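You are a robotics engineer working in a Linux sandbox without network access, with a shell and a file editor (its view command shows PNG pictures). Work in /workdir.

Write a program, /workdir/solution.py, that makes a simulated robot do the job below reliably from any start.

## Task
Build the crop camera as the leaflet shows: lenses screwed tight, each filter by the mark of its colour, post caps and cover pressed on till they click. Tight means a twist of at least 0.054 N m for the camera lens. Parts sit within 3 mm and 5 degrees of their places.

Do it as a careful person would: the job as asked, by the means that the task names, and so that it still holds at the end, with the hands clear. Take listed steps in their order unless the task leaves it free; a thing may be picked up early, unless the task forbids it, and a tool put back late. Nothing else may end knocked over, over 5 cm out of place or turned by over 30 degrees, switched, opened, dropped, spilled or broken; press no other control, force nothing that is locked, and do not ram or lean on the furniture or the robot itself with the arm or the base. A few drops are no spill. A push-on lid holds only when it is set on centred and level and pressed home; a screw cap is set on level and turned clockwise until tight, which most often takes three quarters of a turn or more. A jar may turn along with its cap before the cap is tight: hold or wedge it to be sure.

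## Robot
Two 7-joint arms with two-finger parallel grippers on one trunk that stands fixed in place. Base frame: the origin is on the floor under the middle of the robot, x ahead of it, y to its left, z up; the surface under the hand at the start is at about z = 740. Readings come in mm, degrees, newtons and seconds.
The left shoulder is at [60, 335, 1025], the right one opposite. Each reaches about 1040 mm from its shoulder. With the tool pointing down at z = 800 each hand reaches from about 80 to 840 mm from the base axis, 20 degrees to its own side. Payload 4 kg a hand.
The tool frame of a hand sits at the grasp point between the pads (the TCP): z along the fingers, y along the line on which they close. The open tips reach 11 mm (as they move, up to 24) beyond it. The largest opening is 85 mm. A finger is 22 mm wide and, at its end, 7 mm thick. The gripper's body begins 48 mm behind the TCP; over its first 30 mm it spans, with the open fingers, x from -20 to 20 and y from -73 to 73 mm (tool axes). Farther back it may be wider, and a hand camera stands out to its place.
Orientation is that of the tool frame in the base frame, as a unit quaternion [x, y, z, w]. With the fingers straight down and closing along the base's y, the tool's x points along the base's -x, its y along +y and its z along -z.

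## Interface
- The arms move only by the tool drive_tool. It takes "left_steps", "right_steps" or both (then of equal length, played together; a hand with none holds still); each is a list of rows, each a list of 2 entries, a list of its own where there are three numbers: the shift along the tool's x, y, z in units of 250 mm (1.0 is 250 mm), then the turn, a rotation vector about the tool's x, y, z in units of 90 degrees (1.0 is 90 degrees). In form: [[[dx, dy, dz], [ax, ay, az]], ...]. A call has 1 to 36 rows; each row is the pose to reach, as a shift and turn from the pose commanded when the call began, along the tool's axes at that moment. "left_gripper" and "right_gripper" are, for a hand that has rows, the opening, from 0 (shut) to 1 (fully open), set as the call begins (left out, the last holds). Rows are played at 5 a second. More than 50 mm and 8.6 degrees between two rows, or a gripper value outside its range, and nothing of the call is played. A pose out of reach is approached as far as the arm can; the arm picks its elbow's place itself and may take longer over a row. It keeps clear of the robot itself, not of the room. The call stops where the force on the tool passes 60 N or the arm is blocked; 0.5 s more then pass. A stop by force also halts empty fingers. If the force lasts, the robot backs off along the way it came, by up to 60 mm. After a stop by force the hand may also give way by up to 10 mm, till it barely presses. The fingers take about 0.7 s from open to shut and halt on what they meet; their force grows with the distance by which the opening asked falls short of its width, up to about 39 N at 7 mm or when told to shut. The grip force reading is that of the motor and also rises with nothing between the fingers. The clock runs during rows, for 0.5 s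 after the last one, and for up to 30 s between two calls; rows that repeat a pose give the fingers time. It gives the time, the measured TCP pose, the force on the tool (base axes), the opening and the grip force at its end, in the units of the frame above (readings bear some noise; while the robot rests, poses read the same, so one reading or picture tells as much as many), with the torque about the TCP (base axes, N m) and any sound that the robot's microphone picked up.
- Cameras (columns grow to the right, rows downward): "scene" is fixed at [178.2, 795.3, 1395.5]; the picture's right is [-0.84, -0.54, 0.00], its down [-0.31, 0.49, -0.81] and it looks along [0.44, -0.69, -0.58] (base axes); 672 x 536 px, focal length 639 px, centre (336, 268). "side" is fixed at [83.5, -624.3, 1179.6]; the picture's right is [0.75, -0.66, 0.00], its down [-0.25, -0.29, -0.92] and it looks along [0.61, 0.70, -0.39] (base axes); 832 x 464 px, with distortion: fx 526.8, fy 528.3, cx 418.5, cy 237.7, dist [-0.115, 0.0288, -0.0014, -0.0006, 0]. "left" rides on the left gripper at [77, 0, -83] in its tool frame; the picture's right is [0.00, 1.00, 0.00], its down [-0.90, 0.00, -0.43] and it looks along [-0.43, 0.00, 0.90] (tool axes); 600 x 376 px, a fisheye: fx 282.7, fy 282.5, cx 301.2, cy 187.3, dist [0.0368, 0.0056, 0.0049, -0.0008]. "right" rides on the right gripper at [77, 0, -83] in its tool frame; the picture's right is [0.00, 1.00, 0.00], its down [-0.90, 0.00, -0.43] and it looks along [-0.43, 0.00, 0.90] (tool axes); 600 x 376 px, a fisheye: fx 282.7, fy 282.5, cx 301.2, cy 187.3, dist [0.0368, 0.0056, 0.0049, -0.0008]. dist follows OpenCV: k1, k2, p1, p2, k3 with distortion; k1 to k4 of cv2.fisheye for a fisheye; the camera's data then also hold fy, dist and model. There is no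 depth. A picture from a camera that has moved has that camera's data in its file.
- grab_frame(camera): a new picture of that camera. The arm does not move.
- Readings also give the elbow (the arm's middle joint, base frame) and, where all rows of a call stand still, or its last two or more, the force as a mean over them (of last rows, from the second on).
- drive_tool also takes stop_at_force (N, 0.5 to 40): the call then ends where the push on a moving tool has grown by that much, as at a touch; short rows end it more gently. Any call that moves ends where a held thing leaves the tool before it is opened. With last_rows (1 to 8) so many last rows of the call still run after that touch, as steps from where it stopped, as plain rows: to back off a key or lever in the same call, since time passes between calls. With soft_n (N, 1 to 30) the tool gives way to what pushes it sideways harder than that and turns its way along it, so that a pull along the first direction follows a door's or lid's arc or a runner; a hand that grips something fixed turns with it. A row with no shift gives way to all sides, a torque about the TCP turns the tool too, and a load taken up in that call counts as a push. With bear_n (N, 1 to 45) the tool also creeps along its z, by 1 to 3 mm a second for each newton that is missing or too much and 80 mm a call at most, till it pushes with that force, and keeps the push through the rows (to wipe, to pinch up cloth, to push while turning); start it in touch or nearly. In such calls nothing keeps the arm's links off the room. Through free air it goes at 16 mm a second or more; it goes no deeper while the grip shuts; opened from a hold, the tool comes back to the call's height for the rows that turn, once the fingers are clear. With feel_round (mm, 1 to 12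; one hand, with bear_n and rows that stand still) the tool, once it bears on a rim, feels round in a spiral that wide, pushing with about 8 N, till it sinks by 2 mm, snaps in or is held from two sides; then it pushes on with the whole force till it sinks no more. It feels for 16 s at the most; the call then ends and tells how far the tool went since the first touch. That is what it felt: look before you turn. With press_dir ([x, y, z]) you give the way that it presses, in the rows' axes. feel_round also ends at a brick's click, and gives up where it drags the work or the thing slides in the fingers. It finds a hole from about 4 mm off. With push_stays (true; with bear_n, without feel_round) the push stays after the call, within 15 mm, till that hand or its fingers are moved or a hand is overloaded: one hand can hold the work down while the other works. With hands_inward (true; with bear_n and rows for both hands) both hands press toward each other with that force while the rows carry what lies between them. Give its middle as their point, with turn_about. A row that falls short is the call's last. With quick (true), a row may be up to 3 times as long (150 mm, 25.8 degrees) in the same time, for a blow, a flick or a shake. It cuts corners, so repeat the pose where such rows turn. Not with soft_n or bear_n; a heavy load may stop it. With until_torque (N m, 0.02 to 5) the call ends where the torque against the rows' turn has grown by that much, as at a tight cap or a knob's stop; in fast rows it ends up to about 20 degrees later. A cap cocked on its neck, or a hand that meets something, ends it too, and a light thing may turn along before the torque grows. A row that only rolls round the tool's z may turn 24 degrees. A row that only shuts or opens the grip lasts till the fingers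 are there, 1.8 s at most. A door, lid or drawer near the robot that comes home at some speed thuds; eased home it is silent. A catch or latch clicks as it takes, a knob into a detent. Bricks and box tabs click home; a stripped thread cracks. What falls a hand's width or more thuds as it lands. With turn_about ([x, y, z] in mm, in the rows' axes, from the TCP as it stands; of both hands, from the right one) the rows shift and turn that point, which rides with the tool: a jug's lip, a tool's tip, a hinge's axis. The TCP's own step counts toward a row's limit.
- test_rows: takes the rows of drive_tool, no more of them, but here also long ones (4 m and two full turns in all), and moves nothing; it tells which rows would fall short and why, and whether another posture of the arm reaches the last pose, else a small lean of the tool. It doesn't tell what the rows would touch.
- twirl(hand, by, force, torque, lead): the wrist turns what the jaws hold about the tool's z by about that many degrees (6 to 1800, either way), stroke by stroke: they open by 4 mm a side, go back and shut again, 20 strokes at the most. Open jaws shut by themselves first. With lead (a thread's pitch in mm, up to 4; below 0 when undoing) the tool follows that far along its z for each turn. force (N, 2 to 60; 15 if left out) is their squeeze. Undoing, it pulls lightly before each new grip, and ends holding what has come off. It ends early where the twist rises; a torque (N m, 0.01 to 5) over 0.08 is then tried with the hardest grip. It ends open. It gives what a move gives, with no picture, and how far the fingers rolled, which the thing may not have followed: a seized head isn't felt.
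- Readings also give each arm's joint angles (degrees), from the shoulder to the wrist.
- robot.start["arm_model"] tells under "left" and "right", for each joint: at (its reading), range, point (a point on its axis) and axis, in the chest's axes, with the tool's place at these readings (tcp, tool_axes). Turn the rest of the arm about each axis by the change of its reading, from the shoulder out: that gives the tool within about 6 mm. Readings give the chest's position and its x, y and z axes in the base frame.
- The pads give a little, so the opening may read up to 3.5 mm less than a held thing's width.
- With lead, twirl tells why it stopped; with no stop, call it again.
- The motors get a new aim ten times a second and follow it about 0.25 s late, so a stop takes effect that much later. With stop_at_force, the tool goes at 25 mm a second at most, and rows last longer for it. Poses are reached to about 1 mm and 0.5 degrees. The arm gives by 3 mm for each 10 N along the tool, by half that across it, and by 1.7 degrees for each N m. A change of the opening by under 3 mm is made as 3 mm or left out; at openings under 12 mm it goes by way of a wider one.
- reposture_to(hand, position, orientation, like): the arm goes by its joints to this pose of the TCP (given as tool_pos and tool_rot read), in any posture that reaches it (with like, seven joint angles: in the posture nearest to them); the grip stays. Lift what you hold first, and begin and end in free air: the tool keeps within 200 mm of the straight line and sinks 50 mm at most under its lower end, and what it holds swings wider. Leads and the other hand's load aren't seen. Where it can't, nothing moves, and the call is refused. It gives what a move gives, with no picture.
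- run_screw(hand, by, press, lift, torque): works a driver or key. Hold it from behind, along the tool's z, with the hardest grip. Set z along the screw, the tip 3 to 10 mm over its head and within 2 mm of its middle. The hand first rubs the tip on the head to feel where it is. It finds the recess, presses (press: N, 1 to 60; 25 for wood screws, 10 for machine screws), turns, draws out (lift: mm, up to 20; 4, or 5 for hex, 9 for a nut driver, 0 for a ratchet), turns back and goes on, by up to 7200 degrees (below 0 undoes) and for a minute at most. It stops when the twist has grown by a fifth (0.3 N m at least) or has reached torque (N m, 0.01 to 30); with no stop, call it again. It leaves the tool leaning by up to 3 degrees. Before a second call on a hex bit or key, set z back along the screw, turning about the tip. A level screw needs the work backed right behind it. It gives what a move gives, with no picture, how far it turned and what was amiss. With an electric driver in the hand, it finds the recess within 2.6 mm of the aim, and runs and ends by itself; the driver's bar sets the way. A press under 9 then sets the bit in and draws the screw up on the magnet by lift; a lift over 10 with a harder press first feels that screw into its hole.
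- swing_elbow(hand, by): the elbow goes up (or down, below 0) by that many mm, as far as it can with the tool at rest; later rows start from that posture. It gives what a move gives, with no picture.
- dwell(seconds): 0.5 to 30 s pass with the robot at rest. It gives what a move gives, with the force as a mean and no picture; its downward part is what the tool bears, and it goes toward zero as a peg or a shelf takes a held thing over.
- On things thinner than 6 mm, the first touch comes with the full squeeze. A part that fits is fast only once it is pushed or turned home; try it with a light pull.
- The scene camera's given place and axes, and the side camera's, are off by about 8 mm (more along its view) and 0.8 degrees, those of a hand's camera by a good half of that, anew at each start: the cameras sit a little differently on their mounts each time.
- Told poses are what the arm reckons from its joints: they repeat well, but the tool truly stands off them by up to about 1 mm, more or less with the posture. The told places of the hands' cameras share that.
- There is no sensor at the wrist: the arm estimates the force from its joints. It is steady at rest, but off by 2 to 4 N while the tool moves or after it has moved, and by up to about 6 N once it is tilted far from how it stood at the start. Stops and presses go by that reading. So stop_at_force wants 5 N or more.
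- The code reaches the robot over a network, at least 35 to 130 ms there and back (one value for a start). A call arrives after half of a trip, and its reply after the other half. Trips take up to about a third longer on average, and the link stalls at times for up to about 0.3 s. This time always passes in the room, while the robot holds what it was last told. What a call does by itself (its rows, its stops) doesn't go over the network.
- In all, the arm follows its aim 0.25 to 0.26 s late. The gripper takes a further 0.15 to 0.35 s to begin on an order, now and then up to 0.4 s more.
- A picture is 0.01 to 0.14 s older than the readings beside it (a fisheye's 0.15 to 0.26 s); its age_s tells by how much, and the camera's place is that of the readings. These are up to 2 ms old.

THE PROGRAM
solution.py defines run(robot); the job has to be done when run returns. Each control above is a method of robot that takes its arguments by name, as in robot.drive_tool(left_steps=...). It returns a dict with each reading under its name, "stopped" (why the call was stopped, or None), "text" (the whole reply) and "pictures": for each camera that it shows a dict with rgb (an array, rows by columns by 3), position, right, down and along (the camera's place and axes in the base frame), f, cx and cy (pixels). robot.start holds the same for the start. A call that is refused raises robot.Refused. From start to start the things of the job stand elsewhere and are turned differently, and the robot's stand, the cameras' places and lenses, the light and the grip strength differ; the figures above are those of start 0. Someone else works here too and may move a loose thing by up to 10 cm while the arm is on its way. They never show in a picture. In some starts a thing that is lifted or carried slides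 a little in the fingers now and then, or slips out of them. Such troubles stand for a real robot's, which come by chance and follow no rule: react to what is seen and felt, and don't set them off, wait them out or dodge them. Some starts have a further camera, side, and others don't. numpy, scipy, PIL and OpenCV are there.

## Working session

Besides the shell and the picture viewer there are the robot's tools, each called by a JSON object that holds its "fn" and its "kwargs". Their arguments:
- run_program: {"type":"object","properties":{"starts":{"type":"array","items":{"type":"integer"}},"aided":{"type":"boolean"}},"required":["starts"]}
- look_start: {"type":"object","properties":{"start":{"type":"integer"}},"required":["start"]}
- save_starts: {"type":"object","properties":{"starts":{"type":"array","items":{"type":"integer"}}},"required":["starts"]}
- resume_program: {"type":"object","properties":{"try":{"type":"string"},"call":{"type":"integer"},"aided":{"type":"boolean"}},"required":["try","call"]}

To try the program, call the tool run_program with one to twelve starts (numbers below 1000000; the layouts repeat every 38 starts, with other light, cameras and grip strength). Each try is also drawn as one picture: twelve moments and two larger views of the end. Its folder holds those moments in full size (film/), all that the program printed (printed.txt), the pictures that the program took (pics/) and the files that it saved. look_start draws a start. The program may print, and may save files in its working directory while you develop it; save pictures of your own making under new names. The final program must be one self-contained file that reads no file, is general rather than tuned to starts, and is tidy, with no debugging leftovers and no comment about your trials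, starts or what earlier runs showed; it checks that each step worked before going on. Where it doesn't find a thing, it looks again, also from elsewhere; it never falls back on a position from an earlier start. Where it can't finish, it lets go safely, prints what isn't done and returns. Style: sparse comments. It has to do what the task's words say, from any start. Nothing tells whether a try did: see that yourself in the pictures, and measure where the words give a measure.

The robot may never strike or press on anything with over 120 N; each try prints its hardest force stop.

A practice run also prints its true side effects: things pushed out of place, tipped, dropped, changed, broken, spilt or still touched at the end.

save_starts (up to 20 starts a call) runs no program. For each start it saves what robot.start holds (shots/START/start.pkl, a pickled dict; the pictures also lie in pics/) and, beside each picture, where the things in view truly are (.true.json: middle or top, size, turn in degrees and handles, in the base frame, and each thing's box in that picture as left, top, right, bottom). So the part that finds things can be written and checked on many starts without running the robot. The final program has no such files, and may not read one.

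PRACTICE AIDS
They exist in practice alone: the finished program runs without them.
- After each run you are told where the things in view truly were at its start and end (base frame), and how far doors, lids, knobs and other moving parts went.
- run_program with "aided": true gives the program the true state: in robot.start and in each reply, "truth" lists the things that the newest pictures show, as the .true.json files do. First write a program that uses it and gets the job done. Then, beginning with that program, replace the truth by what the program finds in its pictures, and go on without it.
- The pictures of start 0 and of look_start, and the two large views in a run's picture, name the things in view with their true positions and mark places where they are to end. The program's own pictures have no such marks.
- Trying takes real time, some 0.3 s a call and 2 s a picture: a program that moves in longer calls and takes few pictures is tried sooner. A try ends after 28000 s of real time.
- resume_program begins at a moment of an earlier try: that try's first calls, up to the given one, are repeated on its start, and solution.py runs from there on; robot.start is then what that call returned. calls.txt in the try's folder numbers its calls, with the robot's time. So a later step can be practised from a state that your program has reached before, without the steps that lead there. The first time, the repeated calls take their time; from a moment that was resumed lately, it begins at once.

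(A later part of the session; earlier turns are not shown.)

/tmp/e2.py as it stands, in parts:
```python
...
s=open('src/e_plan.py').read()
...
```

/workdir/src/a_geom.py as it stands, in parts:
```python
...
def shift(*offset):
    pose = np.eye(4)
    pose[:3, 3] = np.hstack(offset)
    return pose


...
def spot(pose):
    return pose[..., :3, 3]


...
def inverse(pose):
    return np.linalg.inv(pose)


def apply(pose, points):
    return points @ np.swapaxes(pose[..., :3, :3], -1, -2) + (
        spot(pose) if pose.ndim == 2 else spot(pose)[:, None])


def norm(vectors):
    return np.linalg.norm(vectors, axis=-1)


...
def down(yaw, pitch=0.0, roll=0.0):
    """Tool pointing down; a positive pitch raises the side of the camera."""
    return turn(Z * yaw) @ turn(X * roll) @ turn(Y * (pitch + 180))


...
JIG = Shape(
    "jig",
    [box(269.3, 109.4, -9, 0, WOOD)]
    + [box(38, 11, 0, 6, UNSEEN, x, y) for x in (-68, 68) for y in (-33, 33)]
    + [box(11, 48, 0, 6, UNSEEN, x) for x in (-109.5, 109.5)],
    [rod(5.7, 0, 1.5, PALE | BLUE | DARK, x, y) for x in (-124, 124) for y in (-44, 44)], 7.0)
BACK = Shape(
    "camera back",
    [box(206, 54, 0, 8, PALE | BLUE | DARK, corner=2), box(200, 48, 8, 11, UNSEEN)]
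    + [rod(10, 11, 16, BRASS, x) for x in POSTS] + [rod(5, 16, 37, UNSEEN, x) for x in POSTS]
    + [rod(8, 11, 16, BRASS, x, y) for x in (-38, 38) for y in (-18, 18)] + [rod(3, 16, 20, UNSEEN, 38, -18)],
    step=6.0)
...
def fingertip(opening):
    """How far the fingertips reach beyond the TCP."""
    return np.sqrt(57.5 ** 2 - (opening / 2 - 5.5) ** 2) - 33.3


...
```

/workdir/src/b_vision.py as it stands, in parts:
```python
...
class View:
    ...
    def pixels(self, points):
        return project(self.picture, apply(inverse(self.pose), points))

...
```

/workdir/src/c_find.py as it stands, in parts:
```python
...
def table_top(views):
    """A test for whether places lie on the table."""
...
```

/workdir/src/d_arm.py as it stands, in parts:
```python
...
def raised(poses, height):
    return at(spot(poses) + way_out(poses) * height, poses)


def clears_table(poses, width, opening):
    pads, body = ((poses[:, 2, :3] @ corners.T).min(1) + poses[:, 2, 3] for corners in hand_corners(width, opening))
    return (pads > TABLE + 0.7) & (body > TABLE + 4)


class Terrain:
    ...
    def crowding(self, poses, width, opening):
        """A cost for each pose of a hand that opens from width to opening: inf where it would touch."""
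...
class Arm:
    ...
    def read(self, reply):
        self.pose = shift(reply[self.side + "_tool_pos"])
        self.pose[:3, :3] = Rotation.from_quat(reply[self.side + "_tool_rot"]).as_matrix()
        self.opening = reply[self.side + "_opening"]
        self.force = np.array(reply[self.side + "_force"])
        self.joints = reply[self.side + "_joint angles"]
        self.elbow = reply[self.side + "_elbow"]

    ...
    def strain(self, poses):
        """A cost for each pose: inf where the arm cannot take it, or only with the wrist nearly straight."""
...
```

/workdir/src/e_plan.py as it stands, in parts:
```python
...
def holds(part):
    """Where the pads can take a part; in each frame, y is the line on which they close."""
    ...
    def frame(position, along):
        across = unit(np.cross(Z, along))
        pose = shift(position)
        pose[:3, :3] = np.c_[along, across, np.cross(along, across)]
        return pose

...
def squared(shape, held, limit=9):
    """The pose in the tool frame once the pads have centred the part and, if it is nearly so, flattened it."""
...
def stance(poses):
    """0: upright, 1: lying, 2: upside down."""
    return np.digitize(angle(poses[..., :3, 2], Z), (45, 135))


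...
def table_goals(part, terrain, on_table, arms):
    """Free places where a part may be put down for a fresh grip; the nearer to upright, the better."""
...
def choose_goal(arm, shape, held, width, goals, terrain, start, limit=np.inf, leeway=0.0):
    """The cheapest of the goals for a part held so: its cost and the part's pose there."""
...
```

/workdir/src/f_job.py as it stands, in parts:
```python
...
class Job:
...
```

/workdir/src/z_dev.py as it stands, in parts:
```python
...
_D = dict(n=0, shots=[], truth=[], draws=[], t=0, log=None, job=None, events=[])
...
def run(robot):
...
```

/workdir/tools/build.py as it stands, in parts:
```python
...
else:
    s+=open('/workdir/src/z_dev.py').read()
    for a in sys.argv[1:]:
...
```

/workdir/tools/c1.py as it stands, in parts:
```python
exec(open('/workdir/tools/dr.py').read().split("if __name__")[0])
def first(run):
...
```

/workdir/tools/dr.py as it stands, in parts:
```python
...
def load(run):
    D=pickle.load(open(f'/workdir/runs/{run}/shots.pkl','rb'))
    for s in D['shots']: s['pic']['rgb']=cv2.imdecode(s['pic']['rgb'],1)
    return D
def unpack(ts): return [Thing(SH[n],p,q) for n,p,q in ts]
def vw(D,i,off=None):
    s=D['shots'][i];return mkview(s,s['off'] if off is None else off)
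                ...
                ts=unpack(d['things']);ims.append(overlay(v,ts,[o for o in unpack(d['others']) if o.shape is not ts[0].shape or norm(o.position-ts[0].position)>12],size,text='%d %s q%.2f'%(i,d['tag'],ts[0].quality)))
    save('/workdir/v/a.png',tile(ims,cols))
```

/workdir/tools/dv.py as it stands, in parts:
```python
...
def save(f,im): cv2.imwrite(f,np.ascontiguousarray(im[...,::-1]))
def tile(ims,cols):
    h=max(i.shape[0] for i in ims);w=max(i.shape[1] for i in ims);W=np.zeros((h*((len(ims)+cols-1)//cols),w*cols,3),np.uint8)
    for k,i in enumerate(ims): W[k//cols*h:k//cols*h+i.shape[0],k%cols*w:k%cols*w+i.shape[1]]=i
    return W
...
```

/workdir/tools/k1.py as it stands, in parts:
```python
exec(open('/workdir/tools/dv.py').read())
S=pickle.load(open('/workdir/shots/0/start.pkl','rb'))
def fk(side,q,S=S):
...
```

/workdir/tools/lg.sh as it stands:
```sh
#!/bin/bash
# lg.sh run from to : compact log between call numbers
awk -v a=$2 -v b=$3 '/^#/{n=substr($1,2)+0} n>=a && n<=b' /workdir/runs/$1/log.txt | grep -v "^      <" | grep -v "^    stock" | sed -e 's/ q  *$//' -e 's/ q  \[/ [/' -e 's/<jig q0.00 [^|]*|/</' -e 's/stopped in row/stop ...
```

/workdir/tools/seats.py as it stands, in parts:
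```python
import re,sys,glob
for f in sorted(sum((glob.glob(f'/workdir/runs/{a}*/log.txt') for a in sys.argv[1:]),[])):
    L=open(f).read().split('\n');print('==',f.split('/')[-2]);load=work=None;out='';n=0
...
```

View /workdir/start0/pics/000_scene.png

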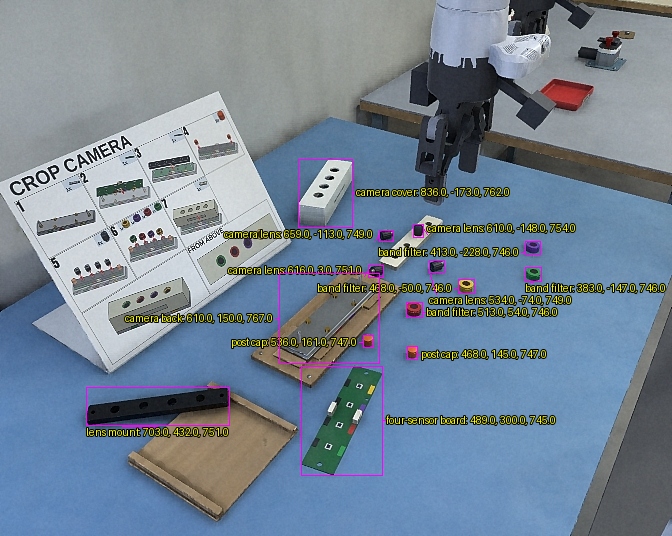

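```bash
cd /workdir; tools/lg.sh 020_start14 610 692 200
```

```text
#610 1210s r attempt/let_go 5 [706.5,27.2,855.6 yaw -132 tilt 8 roll -0] F 0,-2,0 op 31.6   
#611 1212s r check_seat/move 5 [706.5,27.3,856.4 yaw -132 tilt 8 roll -0] F 0,-2,-0 op 85.2   
    work 0.47 758 < ERR -3.1,1.7,0.0 t0 y-90> 
    work 0.47 627 < ERR -3.3,1.6,0.0 t0 y-90> 
    check <purple filter q0.70 706.2,32.1,789.9 t1 y-35 | ERR -2.8,2.1,-1.1 t0 y-150> -0.65,-0.51,-1.08 S146
    plan 0 5.12 right [624.6,-205.1,767.1 yaw -135 tilt 8 roll 0] 
#613 1215s r look_at/travel 10 [580.9,-244.5,789.8 yaw -137 tilt 14 roll 0] F 0,-1,1 op 85.2 q 3,41,-2,102,-18,27,54 e1341  
    update <yellow filter q0.74 625.4,-205.1,745.0 t0 y38 | ERR -2.6,2.9,-1.0 t0 y-107> S147
    evidence 0.76 
    plan 0 4.43 right [623.1,-207.3,767.0 yaw -135 tilt 8 roll 0] 
#615 1217s r approach/travel 4 [622.2,-207.1,798.1 yaw -135 tilt 8 roll -0] F -0,-2,0 op 85.2 q 12,46,5,86,-13,42,45 e1314  
    update <yellow filter q0.70 625.3,-205.3,745.1 t0 y32 | ERR -2.7,2.7,-0.9 t0 y-107> S148
    evidence 0.66 
#617 1219s r pick/grip 1 [622.4,-206.8,798.1 yaw -135 tilt 8 roll -0] F -0,-2,0 op 35.6   
#618 1220s r pick/move 2 [623.1,-207.4,788.5 yaw -135 tilt 8 roll 0] F -1,-1,1 op 35.6   
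#619 1222s r pick/creep 8 [623.3,-207.1,766.7 yaw -135 tilt 8 roll 0] F -0,0,1 op 35.6   
#620 1223s r pick/grip 1 [623.3,-207.1,766.4 yaw -135 tilt 8 roll 0] F -1,-0,1 op 24.8   
#621 1225s r attempt/pick 7 [623.1,-207.5,804.8 yaw -135 tilt 8 roll 0] F 0,-0,0 op 0.0   ['stop 7: the held thing left the tool']
    TROUBLE right arm: stop 7: the held thing left the tool; the commanded pose is now the measured one 
#622 1227s r recover/grip 1 [623.0,-207.5,804.8 yaw -135 tilt 8 roll 0] F -0,0,0 op 6.0   
#623 1228s r recover/move 4 [622.5,-207.1,845.5 yaw -135 tilt 8 roll 0] F 1,-1,1 op 6.0   
#624 1230s r look_at/travel 4 [586.2,-246.9,880.7 yaw -132 tilt 14 roll 0] F -0,-1,1 op 85.2 q 4,33,0,95,-14,42,54 e1377  
#626 1233s r look_at/travel 16 [590.7,-160.7,881.3 yaw 127 tilt 14 roll -0] F -1,-1,-0 op 85.2 q 49,45,43,83,-19,57,-59 e1320  
    plan 0 inf None None 
    plan 5 24.21 right [612.5,-219.5,766.9 yaw 75 tilt 22 roll 0] 
#628 1237s r look_at/travel 8 [618.2,-152.3,791.4 yaw 88 tilt 14 roll 0] F -0,0,0 op 85.2 q 45,63,48,67,-30,69,-96 e1214  
    update <yellow filter q0.79 616.2,-210.8,745.9 t180 y19 | ERR 4.2,0.2,-0.1 t180 y-25> S151
    evidence 0.77 
    plan 0 inf None None 
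    plan 5 33.97 right [616.2,-210.8,766.7 yaw 75 tilt 0 roll 0] 
#630 1239s r approach/travel 5 [616.1,-211.2,799.3 yaw 75 tilt 0 roll 0] F -1,-1,0 op 85.2 q 34,55,44,79,-41,62,-88 e1262  
    update <yellow filter q0.73 616.2,-210.9,745.7 t180 y-104 | ERR 4.2,0.1,-0.3 t180 y-25> S152
    evidence 0.63 
#632 1241s r pick/grip 1 [616.3,-210.9,799.3 yaw 75 tilt 0 roll 0] F -1,-0,0 op 35.2   
#633 1242s r pick/move 2 [616.0,-210.9,788.7 yaw 75 tilt 0 roll 0] F -1,0,1 op 35.2   
#634 1244s r pick/creep 8 [616.3,-211.5,766.7 yaw 75 tilt 0 roll 0] F 0,-0,2 op 35.2   
#635 1245s r pick/grip 1 [616.3,-211.6,766.8 yaw 75 tilt 0 roll 0] F -0,-0,2 op 24.4   
#636 1247s r attempt/pick 7 [616.6,-211.4,804.7 yaw 75 tilt 0 roll 0] F 0,-2,1 op 24.4   
    load <yellow filter q0.13 616.6,-210.9,783.5 t180 y-34 | ERR 0.6,1.1,-0.5 t180 y-26> change 0.20,0.03,0.10 S153
    goal inf None 
    goal 31.06 [549.8,-120.7,767.2 yaw 75 tilt 0 roll 0] 
#638 1249s r put_down/travel 6 [549.3,-120.6,787.1 yaw 75 tilt 0 roll -0] F 0,-1,1 op 24.4 q 48,53,44,88,-42,56,-96 e1274  
    load <yellow filter q0.15 549.4,-120.1,765.9 t180 y-58 | ERR 0.4,0.9,-0.1 t180 y-26> change 0.11,0.00,0.06 S154
#640 1250s r put_down/move 1 [549.7,-120.3,782.0 yaw 75 tilt 0 roll -0] F 0,-1,2 op 24.4   
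#641 1252s r put_down/creep 8 [550.2,-120.4,766.9 yaw 75 tilt 0 roll -0] F 0,-1,3 op 24.4   ['stop 8: force']
#642 1253s r let_go/grip 1 [549.8,-120.6,767.0 yaw 75 tilt 0 roll -0] F 1,-1,2 op 32.5   
#643 1255s r put_down/let_go 5 [550.5,-120.3,812.1 yaw 75 tilt 0 roll -0] F 0,0,0 op 32.5   
    DETOUR yellow filter 
    plan 0 inf None None 
    plan 5 58.14 right [550.4,-119.8,766.5 yaw 165 tilt 0 roll -0] 
#644 1259s r look_at/travel 14 [496.3,-105.8,795.3 yaw 165 tilt 14 roll -0] F 0,-2,1 op 85.2 q 51,40,26,108,-16,26,-34 e1345  
    update <yellow filter q0.83 550.5,-117.4,745.8 t180 y160> S155
    evidence 0.83 
    plan 0 inf None None 
    plan 5 58.14 right [550.5,-117.4,766.5 yaw 165 tilt 0 roll 0] 
#646 1262s r approach/travel 4 [550.8,-116.9,798.8 yaw 165 tilt 0 roll 0] F 2,-1,2 op 85.2 q 32,46,14,87,-13,49,-28 e1316  
    update <yellow filter q0.71 550.5,-117.4,745.8 t180 y135> S156
    evidence 0.54 
#648 1263s r pick/grip 1 [551.0,-117.4,798.9 yaw 165 tilt 0 roll 0] F 2,-1,2 op 34.8   
#649 1264s r pick/move 2 [549.9,-117.2,788.5 yaw 165 tilt 0 roll 0] F 2,-1,2 op 34.8   
#650 1266s r pick/creep 8 [550.4,-117.2,766.2 yaw 165 tilt 0 roll 0] F 1,-1,1 op 34.8   
#651 1268s r pick/grip 1 [550.5,-117.3,766.2 yaw 165 tilt 0 roll 0] F 0,-1,1 op 24.4   
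#652 1270s r attempt/pick 7 [550.4,-117.6,804.5 yaw 165 tilt 0 roll 0] F 1,-1,-0 op 24.4   
    load <yellow filter q0.16 551.1,-117.7,783.9 t180 y116 | ERR 1.1,-0.7,-0.1 t180 y-28> change 0.61,-0.12,0.20 S157
    goal inf None 
    goal 31.00 [549.9,-120.0,766.4 yaw 165 tilt 0 roll 0] 
#654 1271s r put_down/travel 4 [549.4,-120.0,786.6 yaw 165 tilt 0 roll 0] F 1,-2,0 op 24.4 q 31,47,14,88,-14,47,-28 e1311  
    load <yellow filter q0.11 548.7,-120.0,766.4 t180 y124 | ERR -0.3,0.0,0.4 t180 y-28> change -0.72,0.12,-0.24 S158
#656 1272s r put_down/move 1 [549.9,-119.8,781.2 yaw 165 tilt 0 roll 0] F 1,-2,1 op 24.4   
#657 1274s r put_down/creep 8 [550.1,-119.3,766.2 yaw 165 tilt 0 roll 0] F -0,-2,2 op 24.4   ['stop 8: force']
#658 1275s r let_go/grip 1 [549.4,-120.1,766.3 yaw 165 tilt 0 roll 0] F 0,-2,1 op 32.5   
#659 1277s r put_down/let_go 5 [550.0,-120.4,811.7 yaw 165 tilt 0 roll 0] F 1,0,0 op 32.5   
    DETOUR yellow filter 
    plan 0 inf None None 
    plan 5 58.15 right [550.1,-119.3,766.5 yaw 135 tilt 0 roll -0] 
#660 1280s r look_at/travel 7 [510.7,-80.1,795.6 yaw 135 tilt 14 roll -0] F 0,-0,1 op 85.2 q 56,46,32,96,-14,40,-69 e1312  
    update <yellow filter q0.82 552.3,-117.1,745.8 t180 y135 | ERR 3.3,2.9,-0.2 t180 y-28> S159
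    evidence 0.82 
    plan 0 inf None None 
    plan 5 58.15 right [552.2,-117.0,766.5 yaw 135 tilt 0 roll -0] 
#662 1282s r approach/travel 4 [552.1,-117.4,798.1 yaw 135 tilt 0 roll -0] F -0,-1,2 op 85.2 q 36,47,21,87,-20,50,-53 e1311  
    update <yellow filter q0.69 552.3,-117.1,745.8 t180 y138 | ERR 3.3,2.9,-0.2 t180 y-28> S160
    evidence 0.57 
#664 1284s r pick/grip 1 [551.9,-117.1,798.2 yaw 135 tilt 0 roll -0] F -0,-1,2 op 34.8   
#665 1285s r pick/move 2 [552.7,-116.8,788.6 yaw 135 tilt 0 roll -0] F 1,-1,2 op 34.8   
#666 1287s r pick/creep 8 [552.1,-117.1,766.2 yaw 135 tilt 0 roll -0] F 1,-1,2 op 34.8   
#667 1288s r pick/grip 1 [552.1,-117.1,766.1 yaw 135 tilt 0 roll -0] F 1,-0,2 op 24.0   
#668 1290s r attempt/pick 7 [552.3,-117.2,804.4 yaw 135 tilt 0 roll 0] F 0,-0,-0 op 24.0   
    load <yellow filter q0.15 552.2,-117.4,784.0 t180 y101 | ERR 0.2,0.6,0.0 t180 y-30> change -0.08,0.13,0.03 S161
    goal inf None 
    goal 31.00 [549.9,-119.9,766.4 yaw 135 tilt 0 roll -0] 
#670 1292s r put_down/travel 4 [549.8,-120.1,786.5 yaw 135 tilt 0 roll 0] F -1,-0,2 op 24.0 q 35,48,21,88,-20,48,-52 e1306  
    load <yellow filter q0.15 549.6,-120.1,766.2 t180 y98 | ERR -0.4,-0.1,0.2 t180 y-30> change -0.27,0.06,-0.06 S162
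#672 1292s r put_down/move 1 [550.0,-119.8,781.2 yaw 135 tilt 0 roll 0] F -1,-0,2 op 24.0   
#673 1295s r put_down/creep 8 [550.4,-119.9,766.2 yaw 135 tilt 0 roll 0] F -1,-0,2 op 24.0   ['stop 8: force']
#674 1296s r let_go/grip 1 [550.4,-119.9,766.2 yaw 135 tilt 0 roll 0] F -1,-0,1 op 32.5   
#675 1297s r put_down/let_go 5 [550.7,-120.0,811.1 yaw 135 tilt 0 roll 0] F -0,-2,0 op 32.5   
    DETOUR yellow filter 
    plan 0 inf None None 
    plan 5 58.15 right [550.4,-119.9,766.6 yaw 105 tilt 0 roll 0] 
#676 1300s r look_at/travel 7 [535.8,-65.8,794.9 yaw 105 tilt 14 roll -0] F 1,-2,0 op 84.8 q 56,54,37,80,-19,58,-95 e1267  
    update <yellow filter q0.81 554.8,-119.6,745.8 t180 y96 | ERR 3.8,0.4,-0.2 t180 y-30> S163
    evidence 0.82 
    plan 0 inf None None 
    plan 5 58.15 right [554.8,-119.5,766.6 yaw 90 tilt 0 roll -0] 
#678 1303s r approach/travel 5 [555.6,-119.3,799.5 yaw 90 tilt 1 roll 0] F 0,-0,1 op 85.2 q 42,49,32,86,-30,54,-90 e1297  
    update <yellow filter q0.75 554.8,-119.7,745.6 t180 y102 | ERR 3.8,0.3,-0.4 t180 y-30> S164
    evidence 0.62 
#680 1304s r pick/grip 1 [555.6,-119.3,799.2 yaw 90 tilt 1 roll 0] F 0,-0,0 op 34.8   
#681 1306s r pick/move 2 [554.8,-119.9,788.2 yaw 90 tilt 0 roll -0] F 0,-0,1 op 34.8   
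#682 1308s r pick/creep 8 [554.7,-119.7,765.7 yaw 90 tilt 0 roll -0] F 0,-1,1 op 34.8   
#683 1309s r pick/grip 1 [554.7,-119.5,766.8 yaw 90 tilt 0 roll -0] F 1,-1,1 op 24.8   
#684 1311s r attempt/pick 7 [554.6,-119.5,804.0 yaw 90 tilt 0 roll -0] F -0,-1,-0 op 24.8   
    load <yellow filter q0.16 554.6,-119.8,782.7 t180 y117 | ERR 0.6,0.2,-0.3 t180 y-30> change 0.12,0.09,0.11 S165
    goal inf None 
    goal 31.00 [550.0,-119.9,767.2 yaw 90 tilt 0 roll -0] 
#686 1313s r put_down/travel 4 [549.4,-120.0,787.5 yaw 90 tilt 0 roll -0] F 0,-1,1 op 24.8 q 42,50,32,88,-30,51,-90 e1296  
    load <yellow filter q0.13 549.3,-120.3,766.2 t180 y122 | ERR 0.3,0.7,-0.8 t180 y-30> change 0.17,0.10,0.10 S166
#688 1314s r put_down/move 1 [549.9,-120.1,781.6 yaw 90 tilt 0 roll -0] F -0,-2,2 op 24.8   
#689 1316s r put_down/creep 8 [550.0,-119.8,766.9 yaw 90 tilt 0 roll -0] F -0,-1,1 op 24.8   ['stop 8: force']
#690 1317s r let_go/grip 1 [550.1,-119.7,766.9 yaw 90 tilt 0 roll -0] F -0,-1,1 op 32.0   
#691 1318s r put_down/let_go 5 [549.8,-119.9,812.6 yaw 90 tilt 0 roll -0] F 0,0,-0 op 32.0   
    DETOUR yellow filter 
    TROUBLE no grip is found that brings the yellow filter to its place 
#692 1320s r recover/grip 1 [550.1,-119.8,811.7 yaw 90 tilt 0 roll -0] F 0,0,0 op 38.0   
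```

```bash
cd /workdir; for r in runs/018* runs/020*; do grep -H "left the tool'" $r/log.txt | cut -c6-200; done; cat tools/t8.py | head -40; echo; cat tools/t5.py | head -40
```

```text
018_start21/log.txt:#502 940s r line_up/travel 8 [591.5,-72.2,838.1 yaw -50 tilt 0 roll 0] F 1,1,-0 op 0.0 q 7,56,-42,70,37,67,81 e1265  ['stopped in row 6 (right hand): the held thing left the t
020_start1/log.txt:#60 119s r attempt/pick 7 [758.4,-16.2,806.5 yaw -106 tilt 22 roll 0] F -1,-3,3 op 0.0   ['stopped in row 7 (right hand): the held thing left the tool']
020_start1/log.txt:#437 814s l put_down/travel 11 [550.5,90.5,791.2 yaw 30 tilt 0 roll -0] F 1,-2,1 op 0.0 q 17,49,-16,84,16,49,112 e1303  ['stopped in row 11 (left hand): the held thing left the
020_start11/log.txt:#62 132s l attempt/pick 7 [768.8,264.3,813.9 yaw -54 tilt 12 roll 5] F -1,2,-0 op 0.0   ['stopped in row 5 (left hand): the held thing left the tool']
020_start11/log.txt:#417 816s r line_up/travel 14 [609.1,-104.9,827.1 yaw -68 tilt 6 roll 0] F -1,-2,1 op 0.0 q -2,59,-47,69,36,66,69 e1247  ['stopped in row 8 (right hand): the held thing left t
020_start14/log.txt:#621 1225s r attempt/pick 7 [623.1,-207.5,804.8 yaw -135 tilt 8 roll 0] F 0,-0,0 op 0.0   ['stopped in row 7 (right hand): the held thing left the tool']
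020_start18/log.txt:#37 76s l line_up/travel 11 [661.4,49.8,833.1 yaw 90 tilt 0 roll 0] F -1,0,-0 op 32.4 q 15,63,-31,47,29,76,52 e1217  ['stopped in row 11 (left hand): the held thing left the t
exec(open('tools/t5.py').read().split("\nif __name__")[0])
note=lambda *a,**k:None
job,V,T=setup('017_start15');job.take_stock(V)
job.built+= [Thing(BOARD,job.frame@shift(0,0,16.8)),Thing(MOUNT,job.frame@shift(0,0,23))]
job.loose=[t for t in job.loose if t.shape not in(BOARD,MOUNT)]
for sh,pl in((FILTERS[YELLOW],19),(CAP,86),(LENS,19)):
  for att,xy in((turn(X*180),(450,20)),(turn(X*90),(450,20)),(turn(X*-90),(560,130)),(turn(X*180),(780,250))):
    part=resting(sh,xy,att);seat=shift(pl,0,SEATS[sh][0]);print('==',sh.name,xy)
    for k in range(6):
        job.loose.append(part);t0=time.time()
        try: part,g=job.plan_grasp([part],seat,lambda a,p:0)
        except Trouble as e: print(e);break
        job.loose.remove(part)
        held=squared(sh,inverse(g.pose)@part.pose);ter=job.terrain()
        c,goal=choose_goal(g.arm,sh,held,g.width,seat_goals(sh,job.frame@seat),ter,g.pose);how='seat'
        if goal is None: c,goal=choose_goal(g.arm,sh,held,g.width,table_goals(Thing(sh,part.pose),ter,job.on_table,job.arms),ter,g.pose);how='table t%.0f'%angle(goal[:3,2],Z)
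        print('%.1fs %.1f'%(time.time()-t0,g.cost),g.arm.side,_fmt(g.pose),how,_fmt(goal@inverse(held)),'pitch %.0f %.0f'%(np.degrees(np.arcsin(g.pose[2,0])),np.degrees(np.arcsin((goal@inverse(held))[2,0]))))
        if how=='seat':break
        part=Thing(sh,goal);part.handled=True

exec(open('tools/t2.py').read().split("if __name__")[0])
exec(open('tools/dr.py').read().split("\n",1)[1].split("if __name__")[0])
exec(open('src/z_dev.py').read().split('_call = Arm.call')[0].replace('open("log.txt", "w")','sys.stdout'))
class Rb: start=pickle.load(open('shots/0/start.pkl','rb'))
def setup(r):
    if r.startswith('013'):
        S=pickle.load(open(f'runs/{r}/shots.pkl','rb'));first=[s for s in S if s['tag']=='survey']
    else:
        S=load(r)['shots'][:12];first=S[:6]
    T=truth(S);_D['truth']=T
    job=Job(Rb);_D['job']=job
    V=[mkview(s) for s in first]
    job.on_table=table_top(V);jig=find_long(JIG,V,[],job.on_table)
    if jig.pose[:2, 1] @ jig.position[:2] < 0: jig.pose=jig.pose@turn(Z*180)
    off={}
    for h in('left','right'):
        off[h],j=camera_offset([mkview(s) for s in S if s['hand']==h],jig)
    V=[mkview(s,off[s['hand']]) for s in S]
    job.built=[j,Thing(BACK,j.pose)];job.loose=[find_leaflet(V)]
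    return job,V,T
if __name__=='__main__':
  for r in sys.argv[1:]:
    job,V,T=setup(r);t0=time.time();print('==',r)
    STOCK[LENS]=5;STOCK[CAP]=3
    job.take_stock(V);print(time.time()-t0)
```

```bash
cd /workdir; cat > tools/hz.py <<'EOF'
# offline harness: a Job rebuilt from a logged moment
exec(open('/workdir/tools/dr.py').read().split("if __name__")[0])
exec(open('/workdir/src/z_dev.py').read().split('_call = Arm.call')[0].replace('open("log.txt", "w")','sys.stdout'))
class Rb: start=pickle.load(open('/workdir/shots/0/start.pkl','rb'))
def rebuild(D,shot,tag=None):
    d=[d for d in D['draws'] if d['shot']<=shot and d['tag']==(tag or d['tag']) and d['tag']!='work'][-1]
    job=Job(Rb);_D['job']=job;_D['truth']=D['shots'][shot]['truth']
    others=unpack(d['others']);mine=unpack(d['things'])
    others=[o for o in others if all(o.shape is not m.shape or norm(o.position-m.position)>12 for m in mine)]
    jig=[t for t in others if t.shape is JIG][0]
    inb=lambda t:t.shape in(JIG,BACK) or (abs(apply(inverse(jig.pose),t.position)[1])<4 and abs(apply(inverse(jig.pose),t.position)[0])<95)
    job.built=[t for t in others if inb(t)];job.loose=[t for t in others if not inb(t)]+mine
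    job.on_table=table_top([vw(D,i) for i in range(6)])
    for a in job.arms: a.offset=[s['off'] for s in D['shots'][:shot+1] if s['hand']==a.side][-1]
    return job,mine
EOF
cat > /tmp/a.py <<'EOF'
exec(open('/workdir/tools/hz.py').read())
D=load('020_start14');job,(part,)=rebuild(D,160,'update')
part.handled=True
terrain=job.terrain(part)
goals=table_goals(part,terrain,job.on_table,job.arms)
print(len(goals.poses),np.unique(stance(goals.poses),return_counts=True),[goals.costs[stance(goals.poses)==k].min() for k in range(3)])
arm=job.arms[1]
h=holds(part)[0]
for pitch in (-40,-35,-30,50,55,60):
  for sx in(0,3,-3,6,-6):
    for depth in (0,1.5,3,4.5,6):
        att=h.frame@down(0,pitch);tip=fingertip(25)
        pose=att@shift(-np.array([sx,0,tip-depth]))
        contact=apply(inverse(pose)@h.frame,h.contact)
        grip=np.clip(np.minimum(11 - abs(contact[..., 0]), tip - contact[..., 2]) / 3, 0, 1).mean()
        ok=clears_table(pose[None],25,35)[0]
        if ok and grip>0.15: print(pitch,sx,depth,'grip %.2f'%grip)
EOF
python3 /tmp/a.py
```

```text
1716 (array([0, 1, 2]), array([ 168, 1464,   84])) [np.float64(0.0), np.float64(11.0), np.float64(56.0)]
-40 6 0 grip 0.31
-40 6 1.5 grip 0.50
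-35 3 0 grip 0.32
-35 6 0 grip 0.32
-35 6 1.5 grip 0.50
-30 3 0 grip 0.33
-30 6 0 grip 0.33
-30 6 1.5 grip 0.50
50 -6 0 grip 0.28
50 -6 1.5 grip 0.50
55 -6 0 grip 0.25
55 -6 1.5 grip 0.50
60 -6 0 grip 0.21
```

```bash
cd /workdir; cat >> /tmp/a.py <<'EOF'
print('--')
for pitch,sx,depth in((-40,6,1.5),(-35,6,1.5),(-30,6,1.5),(50,-6,1.5),(55,-6,1.5)):
  for arm in job.arms:
    res=[]
    for yaw in range(0,360,30):
        pose=h.frame@down(yaw,pitch)@shift(-np.array([sx,0,tip-depth]))
        s=arm.strain(pose[None])[0]+arm.strain(raised(pose,50)[None])[0];c=terrain.crowding(pose[None],25,35)[0]
        held=squared(part.shape,inverse(pose)@part.pose)
        g,gp=choose_goal(arm,part.shape,held,25,goals,terrain,pose)
        res.append('%.0f/%.0f/%.0f'%(s,c,g))
    print(pitch,arm.side,res)
EOF
python3 /tmp/a.py | sed -n '/--/,$p'
```

```text
--
-40 left ['4/1/59', '2/1/59', 'inf/1/59', 'inf/1/59', 'inf/1/58', 'inf/1/58', 'inf/1/58', 'inf/inf/58', '0/1/58', '1/1/58', 'inf/1/58', 'inf/1/59']
-40 right ['inf/1/59', 'inf/1/59', 'inf/1/58', '0/1/58', '0/1/58', '0/1/58', 'inf/1/58', 'inf/inf/58', 'inf/1/58', '1/1/58', '1/1/59', 'inf/1/59']
-35 left ['3/1/58', '2/1/58', '5/1/58', 'inf/1/58', 'inf/1/58', 'inf/0/58', 'inf/1/58', 'inf/inf/57', '0/1/57', '0/1/57', 'inf/1/58', 'inf/1/58']
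-35 right ['inf/1/58', 'inf/1/58', 'inf/1/58', '0/1/57', '0/1/57', '0/0/57', 'inf/1/57', 'inf/inf/57', '0/1/58', '1/1/58', '0/1/58', '2/1/58']
-30 left ['2/0/58', '2/0/58', '4/0/58', 'inf/0/57', 'inf/0/57', 'inf/0/57', 'inf/0/57', 'inf/0/57', '0/0/57', '0/0/57', 'inf/0/57', 'inf/0/58']
-30 right ['inf/0/57', 'inf/0/57', 'inf/0/57', '0/0/57', '0/0/57', '0/0/57', '0/0/57', '0/0/57', '0/0/57', '0/0/57', '0/0/57', '2/0/57']
50 left ['inf/2/60', 'inf/2/60', '0/2/60', '2/2/60', 'inf/2/60', 'inf/2/60', 'inf/2/60', '2/2/61', 'inf/2/61', 'inf/2/61', 'inf/2/61', 'inf/2/60']
50 right ['inf/2/60', 'inf/2/61', 'inf/2/61', '1/2/61', '1/2/60', 'inf/2/60', 'inf/2/60', 'inf/2/60', 'inf/2/60', '0/2/59', '0/2/59', 'inf/2/60']
55 left ['inf/2/60', 'inf/2/60', '0/2/60', '3/2/60', 'inf/2/61', 'inf/2/61', 'inf/2/61', '3/2/61', 'inf/2/61', 'inf/2/61', 'inf/2/61', 'inf/2/60']
55 right ['inf/2/60', 'inf/2/62', 'inf/2/62', '2/2/61', '1/2/61', 'inf/2/61', 'inf/2/61', 'inf/2/61', 'inf/2/60', '0/2/60', '0/2/60', 'inf/2/60']
```

```bash
cd /workdir; python3 tools/drops.py $(cd runs; ls -d 019*) 020_start18 020_start1 020_start11 020_start14 018_start21 | awk '{printf "%s | ", $0; if (NR%2==0) print ""}' | sed -e "s/['\[]//g" -e 's/\]//g' -e 's/start/s/g'
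```

```text
0 s12 #38 S15 board u-78 v-52 z11 t18 | 1 s12 #96 S32 post cap u-30 v-57 z7 t105, u-36 v-69 z-2 t0 | 
2 s12 #152 S51 post cap u-98 v-245 z-2 t180, u158 v-163 z-2 t87 | 3 s12 #216 S69 lens u-88 v155 z0 t90 | 
4 s12 #255 S80 lens u-23 v129 z0 t90, u-88 v155 z0 t90 | 5 s12 #325 S99 lens u-40 v-241 z0 t90, u-88 v155 z0 t90 | 
6 s12 #419 S129 green filter u-8 v-103 z-3 t0 | 7 s12 #459 S140 red filter  | 
8 s12 #516 S155 purple filter u34 v-7 z34 t0 | 9 s12 #558 S166 yellow filter u64 v-151 z-3 t180 | 
10 s12 #720 S218 cover  | 11 s13 #39 S15 board u-12 v-74 z1 t13 | 
12 s13 #95 S32 post cap u-99 v-76 z-2 t87 | 13 s13 #162 S50 post cap u30 v-166 z-2 t87 | 
14 s13 #266 S75 lens u118 v65 z0 t90 | 15 s13 #325 S92 lens u-101 v-102 z2 t180 | 
16 s13 #396 S112 lens u34 v-80 z0 t90 | 17 s13 #455 S128 lens u228 v-39 z2 t180 | 
18 s13 #516 S145 green filter  | 19 s13 #570 S160 red filter u7 v-79 z-3 t0, u272 v-83 z-3 t0 | 
20 s13 #609 S171 purple filter u115 v5 z12 t169, u271 v-83 z-3 t0 | 21 s13 #685 S193 yellow filter u68 v-198 z-3 t0 | 
22 s17 #55 S20 lens mount u-261 v74 z0 t3 | 23 s17 #91 S31 post cap u-118 v-36 z7 t0 | 
24 s17 #135 S42 post cap u71 v-82 z-2 t87 | 25 s17 #199 S59 lens u-36 v-2 z39 t0 | 
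26 s17 #252 S74 lens u-82 v180 z0 t90, u108 v144 z0 t90 | 27 s17 #322 S93 lens u-82 v180 z0 t90, u19 v0 z36 t0 | 
28 s17 #454 S142 green filter u-28 v-96 z-3 t0 | 29 s17 #538 S163 red filter  | 
30 s17 #554 S168 red filter u-40 v-133 z-3 t180 | 31 s17 #668 S201 red filter  | 
32 s17 #687 S206 purple filter  | 33 s17 #754 S229 yellow filter  | 
34 s19 #38 S15 board u-41 v-0 z36 t12 | 35 s19 #95 S32 post cap u-43 v-114 z-2 t87 | 
36 s19 #139 S43 post cap u136 v-134 z-2 t180 | 37 s19 #203 S59 lens u-31 v168 z0 t90 | 
38 s19 #265 S79 lens u127 v-174 z0 t90 | 39 s19 #305 S90 lens u-39 v-104 z0 t90 | 
40 s19 #346 S102 lens u165 v178 z0 t90 | 41 s19 #402 S117 green filter u-227 v-398 z4 t90 | 
42 s19 #462 S134 red filter u-35 v70 z3 t90 | 43 s19 #622 S179 purple filter u39 v3 z40 t90 | 
44 s19 #735 S206 yellow filter u118 v-137 z4 t90 | 45 s26 #78 S27 post cap u-49 v-137 z-2 t87 | 
46 s26 #124 S38 post cap u61 v-112 z-2 t87 | 47 s26 #171 S50 lens u-3 v-92 z2 t0 | 
48 s26 #224 S66 lens u70 v66 z0 t90 | 49 s26 #291 S85 lens u129 v-145 z2 t180 | 
50 s26 #393 S118 green filter u-44 v-123 z-3 t180 | 51 s26 #447 S133 red filter  | 
52 s26 #463 S138 red filter u-35 v-114 z-3 t180 | 53 s26 #519 S153 purple filter u38 v-68 z-3 t180 | 
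54 s26 #585 S172 yellow filter u48 v-153 z-3 t0 | 55 s29 #86 S31 post cap u25 v-43 z7 t0 | 
56 s29 #146 S49 post cap u73 v-10 z35 t0 | 57 s29 #207 S66 lens u-10 v-0 z39 t0 | 
58 s29 #286 S90 lens u-41 v-101 z0 t90, u-9 v-1 z39 t0 | 59 s29 #419 S127 lens u4 v-5 z39 t0, u-7 v-72 z0 t90, u-20 v-1 z36 t77 | 
60 s29 #539 S166 green filter u-185 v-379 z4 t90 | 61 s29 #594 S183 red filter u-1215 v-1572 z-736 t90, u-1462 v-2166 z-736 t90 | 
62 s29 #659 S206 purple filter  | 63 s29 #730 S224 yellow filter u-1492 v-2221 z-736 t90, u-848 v-734 z-743 t180 | 
64 s7 #75 S27 post cap u-134 v-35 z7 t180 | 65 s7 #177 S53 post cap u61 v-19 z25 t0 | 
66 s7 #232 S71 lens u-58 v7 z36 t90 | 67 s7 #372 S109 lens  | 
68 s7 #431 S129 lens  | 69 s7 #570 S167 lens u-2 v6 z39 t0, u65 v-85 z0 t90 | 
70 s7 #622 S184 green filter u13 v-94 z-3 t180 | 71 s7 #689 S203 red filter u27 v-45 z6 t0 | 
72 s7 #729 S214 purple filter  | 73 s9 #80 S27 post cap u-61 v-72 z-2 t0 | 
74 s9 #133 S39 post cap u119 v-109 z-2 t180 | 75 s9 #197 S55 lens u-21 v0 z36 t0 | 
76 s9 #237 S66 lens u82 v-162 z2 t180, u-21 v-1 z36 t0 | 77 s9 #461 S119 lens u31 v-165 z0 t90, u-20 v-1 z33 t0 | 
78 s9 #539 S143 lens u99 v-136 z2 t180, u-20 v0 z33 t0 | 79 s9 #625 S167 red filter u-34 v-152 z-3 t180 | 
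80 s9 #734 S195 cover u8 v16 z47 t28 | 81 s18 #37 S15 board u-6 v-0 z42 t0 | 
82 s1 #60 S21 lens mount u-118 v113 z-4 t0 | 83 s1 #437 S143 post cap u-174 v-130 z-2 t180 | 
84 s11 #62 S21 lens mount u-294 v76 z3 t5 | 85 s11 #417 S81 green filter u-86 v-158 z4 t90, u141 v-109 z-3 t0 | 
86 s14 #621 S149 yellow filter u262 v-96 z-3 t180 | 87 s21 #502 S108 yellow filter u87 v-70 z3 t90 | 
```

```bash
cd /workdir; cat > tools/bad.py <<'EOF'
# bad.py prefixes... : logged measurements that disagree with the truth
import re,sys,glob,collections
import numpy as np
tot=collections.Counter();bad=collections.defaultdict(list)
for f in sorted(sum((glob.glob(f'/workdir/runs/{a}*/log.txt') for a in sys.argv[1:]),[])):
    for l in open(f):
        m=re.match(r'\s+(update|load|check|fallen) <(.*?) q([\d.]+) \S+ t(\d+) y(\S+) \| ERR (\S+) t(\d+) y(\S+)>.* S(\d+)',l)
        if not m: continue
        tag,name,q,t,y,e,tt,ty,s=m.groups();e=np.array(e.split(','),float);q=float(q)
        name='filter' if 'filter' in name else name
        if np.linalg.norm(e)>45 or q<0.25: continue
        tot[tag,name]+=1
        dy=abs((int(y)-int(ty)+180)%360-180)
        if abs(int(t)-int(tt))>25 or np.linalg.norm(e)>7:
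            bad[tag,name].append('%s:S%s q%.2f t%s/%s e%.0f'%(f.split('/')[-2].replace('_start','s')[1:],s,q,t,tt,np.linalg.norm(e)))
for k in sorted(tot):
    print(k,len(bad[k]),'of',tot[k]);
    if bad[k]: print('    ','; '.join(bad[k][:40]))
EOF
python3 tools/bad.py 018 020
```

```text
('check', 'board') 0 of 17
('check', 'cover') 0 of 12
('check', 'filter') 0 of 53
('check', 'lens') 1 of 55
     20s33:S62 q0.34 t0/180 e2
('check', 'lens mount') 0 of 17
('check', 'post cap') 2 of 35
     20s1:S170 q0.25 t2/92 e10; 20s1:S172 q0.26 t0/92 e6
('fallen', 'lens mount') 0 of 2
('fallen', 'post cap') 2 of 2
     20s1:S90 q0.30 t172/90 e6; 20s1:S174 q0.42 t9/92 e20
('load', 'board') 0 of 56
('load', 'cover') 61 of 103
     20s22:S102 q0.55 t0/0 e39; 20s22:S103 q0.63 t0/0 e39; 20s22:S104 q0.60 t0/0 e39; 20s22:S105 q0.60 t10/10 e39; 20s22:S106 q0.62 t0/1 e39; 20s22:S107 q0.65 t0/0 e39; 20s22:S110 q0.67 t9/9 e38; 20s22:S113 q0.56 t0/0 e38; 20s22:S114 q0.55 t0/0 e37; 20s22:S115 q0.56 t0/0 e38; 20s22:S116 q0.58 t11/11 e37; 20s22:S117 q0.57 t0/0 e39; 20s22:S118 q0.56 t0/0 e39; 20s22:S119 q0.61 t9/9 e39; 20s22:S120 q0.60 t0/0 e39; 20s22:S121 q0.58 t0/0 e39; 20s22:S122 q0.63 t9/8 e38; 20s22:S125 q0.52 t0/0 e39; 20s22:S126 q0.53 t0/0 e39; 20s22:S127 q0.54 t0/0 e39; 20s22:S128 q0.57 t12/12 e39; 20s22:S129 q0.58 t0/0 e39; 20s22:S130 q0.59 t0/0 e39; 20s22:S131 q0.63 t11/10 e39; 20s22:S132 q0.60 t0/0 e39; 20s22:S133 q0.63 t0/1 e39; 20s22:S134 q0.60 t9/9 e41; 20s22:S143 q0.52 t0/0 e39; 20s22:S144 q0.52 t0/0 e39; 20s22:S145 q0.56 t0/0 e39; 20s22:S146 q0.58 t12/12 e39; 20s22:S147 q0.58 t0/0 e39; 20s22:S148 q0.58 t0/0 e39; 20s22:S149 q0.63 t12/12 e39; 20s22:S150 q0.57 t0/0 e39; 20s22:S151 q0.58 t0/0 e39; 20s22:S152 q0.64 t9/8 e40; 20s22:S155 q0.52 t0/0 e39; 20s22:S156 q0.57 t0/0 e39; 20s22:S157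 q0.57 t0/0 e39
('load', 'filter') 0 of 152
('load', 'lens') 3 of 549
     20s11:S44 q0.34 t180/0 e6; 20s33:S55 q0.34 t180/0 e6; 20s33:S61 q0.25 t0/180 e6
('load', 'lens mount') 0 of 58
('load', 'post cap') 2 of 106
     20s1:S167 q0.26 t0/87 e4; 20s2:S56 q0.25 t0/87 e2
('update', 'board') 0 of 40
('update', 'cover') 15 of 70
     20s22:S100 q0.43 t0/0 e19; 20s22:S101 q0.43 t0/0 e21; 20s22:S111 q0.59 t0/0 e37; 20s22:S112 q0.63 t0/0 e37; 20s22:S123 q0.62 t0/0 e38; 20s22:S124 q0.59 t0/0 e38; 20s22:S140 q0.51 t1/0 e38; 20s22:S141 q0.64 t1/0 e39; 20s22:S142 q0.58 t0/0 e39; 20s22:S153 q0.63 t1/0 e39; 20s22:S154 q0.58 t1/0 e39; 20s22:S166 q0.37 t0/0 e40; 20s22:S167 q0.53 t0/0 e39; 20s22:S178 q0.62 t0/0 e38; 20s22:S179 q0.59 t0/0 e39
('update', 'filter') 5 of 315
     20s1:S35 q0.35 t90/0 e10; 20s1:S70 q0.52 t0/0 e7; 20s1:S174 q0.38 t90/0 e8; 20s1:S199 q0.57 t0/0 e7; 20s14:S39 q0.38 t90/0 e7
('update', 'lens') 19 of 420
     20s1:S80 q0.41 t90/90 e7; 20s1:S122 q0.39 t90/90 e7; 20s1:S162 q0.41 t90/90 e8; 20s1:S186 q0.38 t90/90 e7; 20s1:S192 q0.36 t90/90 e7; 20s10:S37 q0.25 t0/0 e8; 20s11:S41 q0.26 t90/0 e6; 20s11:S42 q0.47 t180/0 e7; 20s11:S43 q0.43 t180/0 e7; 20s14:S49 q0.30 t0/0 e8; 20s14:S52 q0.37 t90/90 e8; 20s14:S58 q0.56 t90/90 e9; 20s14:S87 q0.30 t180/0 e7; 20s14:S88 q0.31 t90/0 e5; 20s14:S92 q0.28 t0/0 e9; 20s14:S93 q0.36 t0/0 e8; 20s14:S107 q0.31 t86/90 e7; 20s33:S53 q0.43 t180/0 e7; 20s33:S54 q0.46 t180/0 e7
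('update', 'lens mount') 1 of 57
     20s1:S43 q0.29 t0/13 e9
('update', 'post cap') 21 of 176
     20s1:S43 q0.59 t0/0 e7; 20s1:S70 q0.30 t90/0 e3; 20s1:S80 q0.34 t0/90 e6; 20s1:S101 q0.46 t169/90 e3; 20s1:S112 q0.49 t169/90 e3; 20s1:S113 q0.33 t171/90 e3; 20s1:S114 q0.25 t172/90 e2; 20s1:S122 q0.67 t14/90 e1; 20s1:S122 q0.41 t0/90 e1; 20s1:S126 q0.63 t12/90 e2; 20s1:S128 q0.28 t0/90 e0; 20s1:S129 q0.47 t11/90 e2; 20s1:S130 q0.38 t4/90 e2; 20s1:S162 q0.66 t0/87 e1; 20s1:S163 q0.42 t0/87 e4; 20s1:S165 q0.35 t0/87 e4; 20s1:S166 q0.33 t0/87 e4; 20s1:S193 q0.32 t81/92 e38; 20s2:S50 q0.42 t0/87 e1; 20s2:S52 q0.46 t0/87 e1; 20s2:S53 q0.51 t0/87 e1
```

```bash
cd /workdir; cat > tools/crop.py <<'EOF'
# crop.py size cols run:shot:key[:k]... raw crops about true things (k-th nearest to the camera axis)
exec(open('/workdir/tools/dr.py').read().split("if __name__")[0])
CACHE={}
def crop(run,i,key,k=0,size=200,mm=22):
    D=CACHE.get(run) or CACHE.setdefault(run,load(run));v=vw(D,i);s=D['shots'][i]
    ts=sorted([t for t in s['truth'] if key in t['name']],key=lambda t:norm(np.array(t['centre'])-s['p']))
    t=ts[k];c=np.array(t['centre'],float);p=v.pixels(c[None])[0];r=mm*v.picture['f']/norm(c-spot(v.pose));sc=size/2/r
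    im=cv2.warpAffine(v.picture['rgb'],np.array([[1/sc,0,p[0]-r],[0,1/sc,p[1]-r]]),(size,size),flags=cv2.INTER_CUBIC|cv2.WARP_INVERSE_MAP)
    im=((im/255)**0.65*255).astype(np.uint8);cv2.putText(im,'%s S%d t%d'%(run[-7:],i,t['tilt']),(2,11),0,0.38,(255,255,255),1);return im
if __name__=='__main__':
    ims=[]
    for it in sys.argv[3:]:
        p=it.split(':');ims.append(crop('0%s_start%s'%tuple(p[0].split('s')),int(p[1]),p[2],int(p[3]) if len(p)>3 else 0,int(sys.argv[1])))
    save('/workdir/v/a.png',tile(ims,int(sys.argv[2])))
EOF
python3 tools/crop.py 200 6 20s2:50:cap 20s2:52:cap 20s2:53:cap 20s1:162:cap 20s1:165:cap 20s1:166:cap 20s33:53:"camera lens" 20s33:54:"camera lens" 20s11:41:"camera lens" 20s11:42:"camera lens" 20s11:43:"camera lens" 20s14:87:"camera lens" 20s10:37:"camera lens" 20s14:49:"camera lens" 20s14:92:"camera lens" 20s33:55:"camera lens" 20s33:61:"camera lens" 20s33:62:"camera lens"
```

```text
(no output)
```

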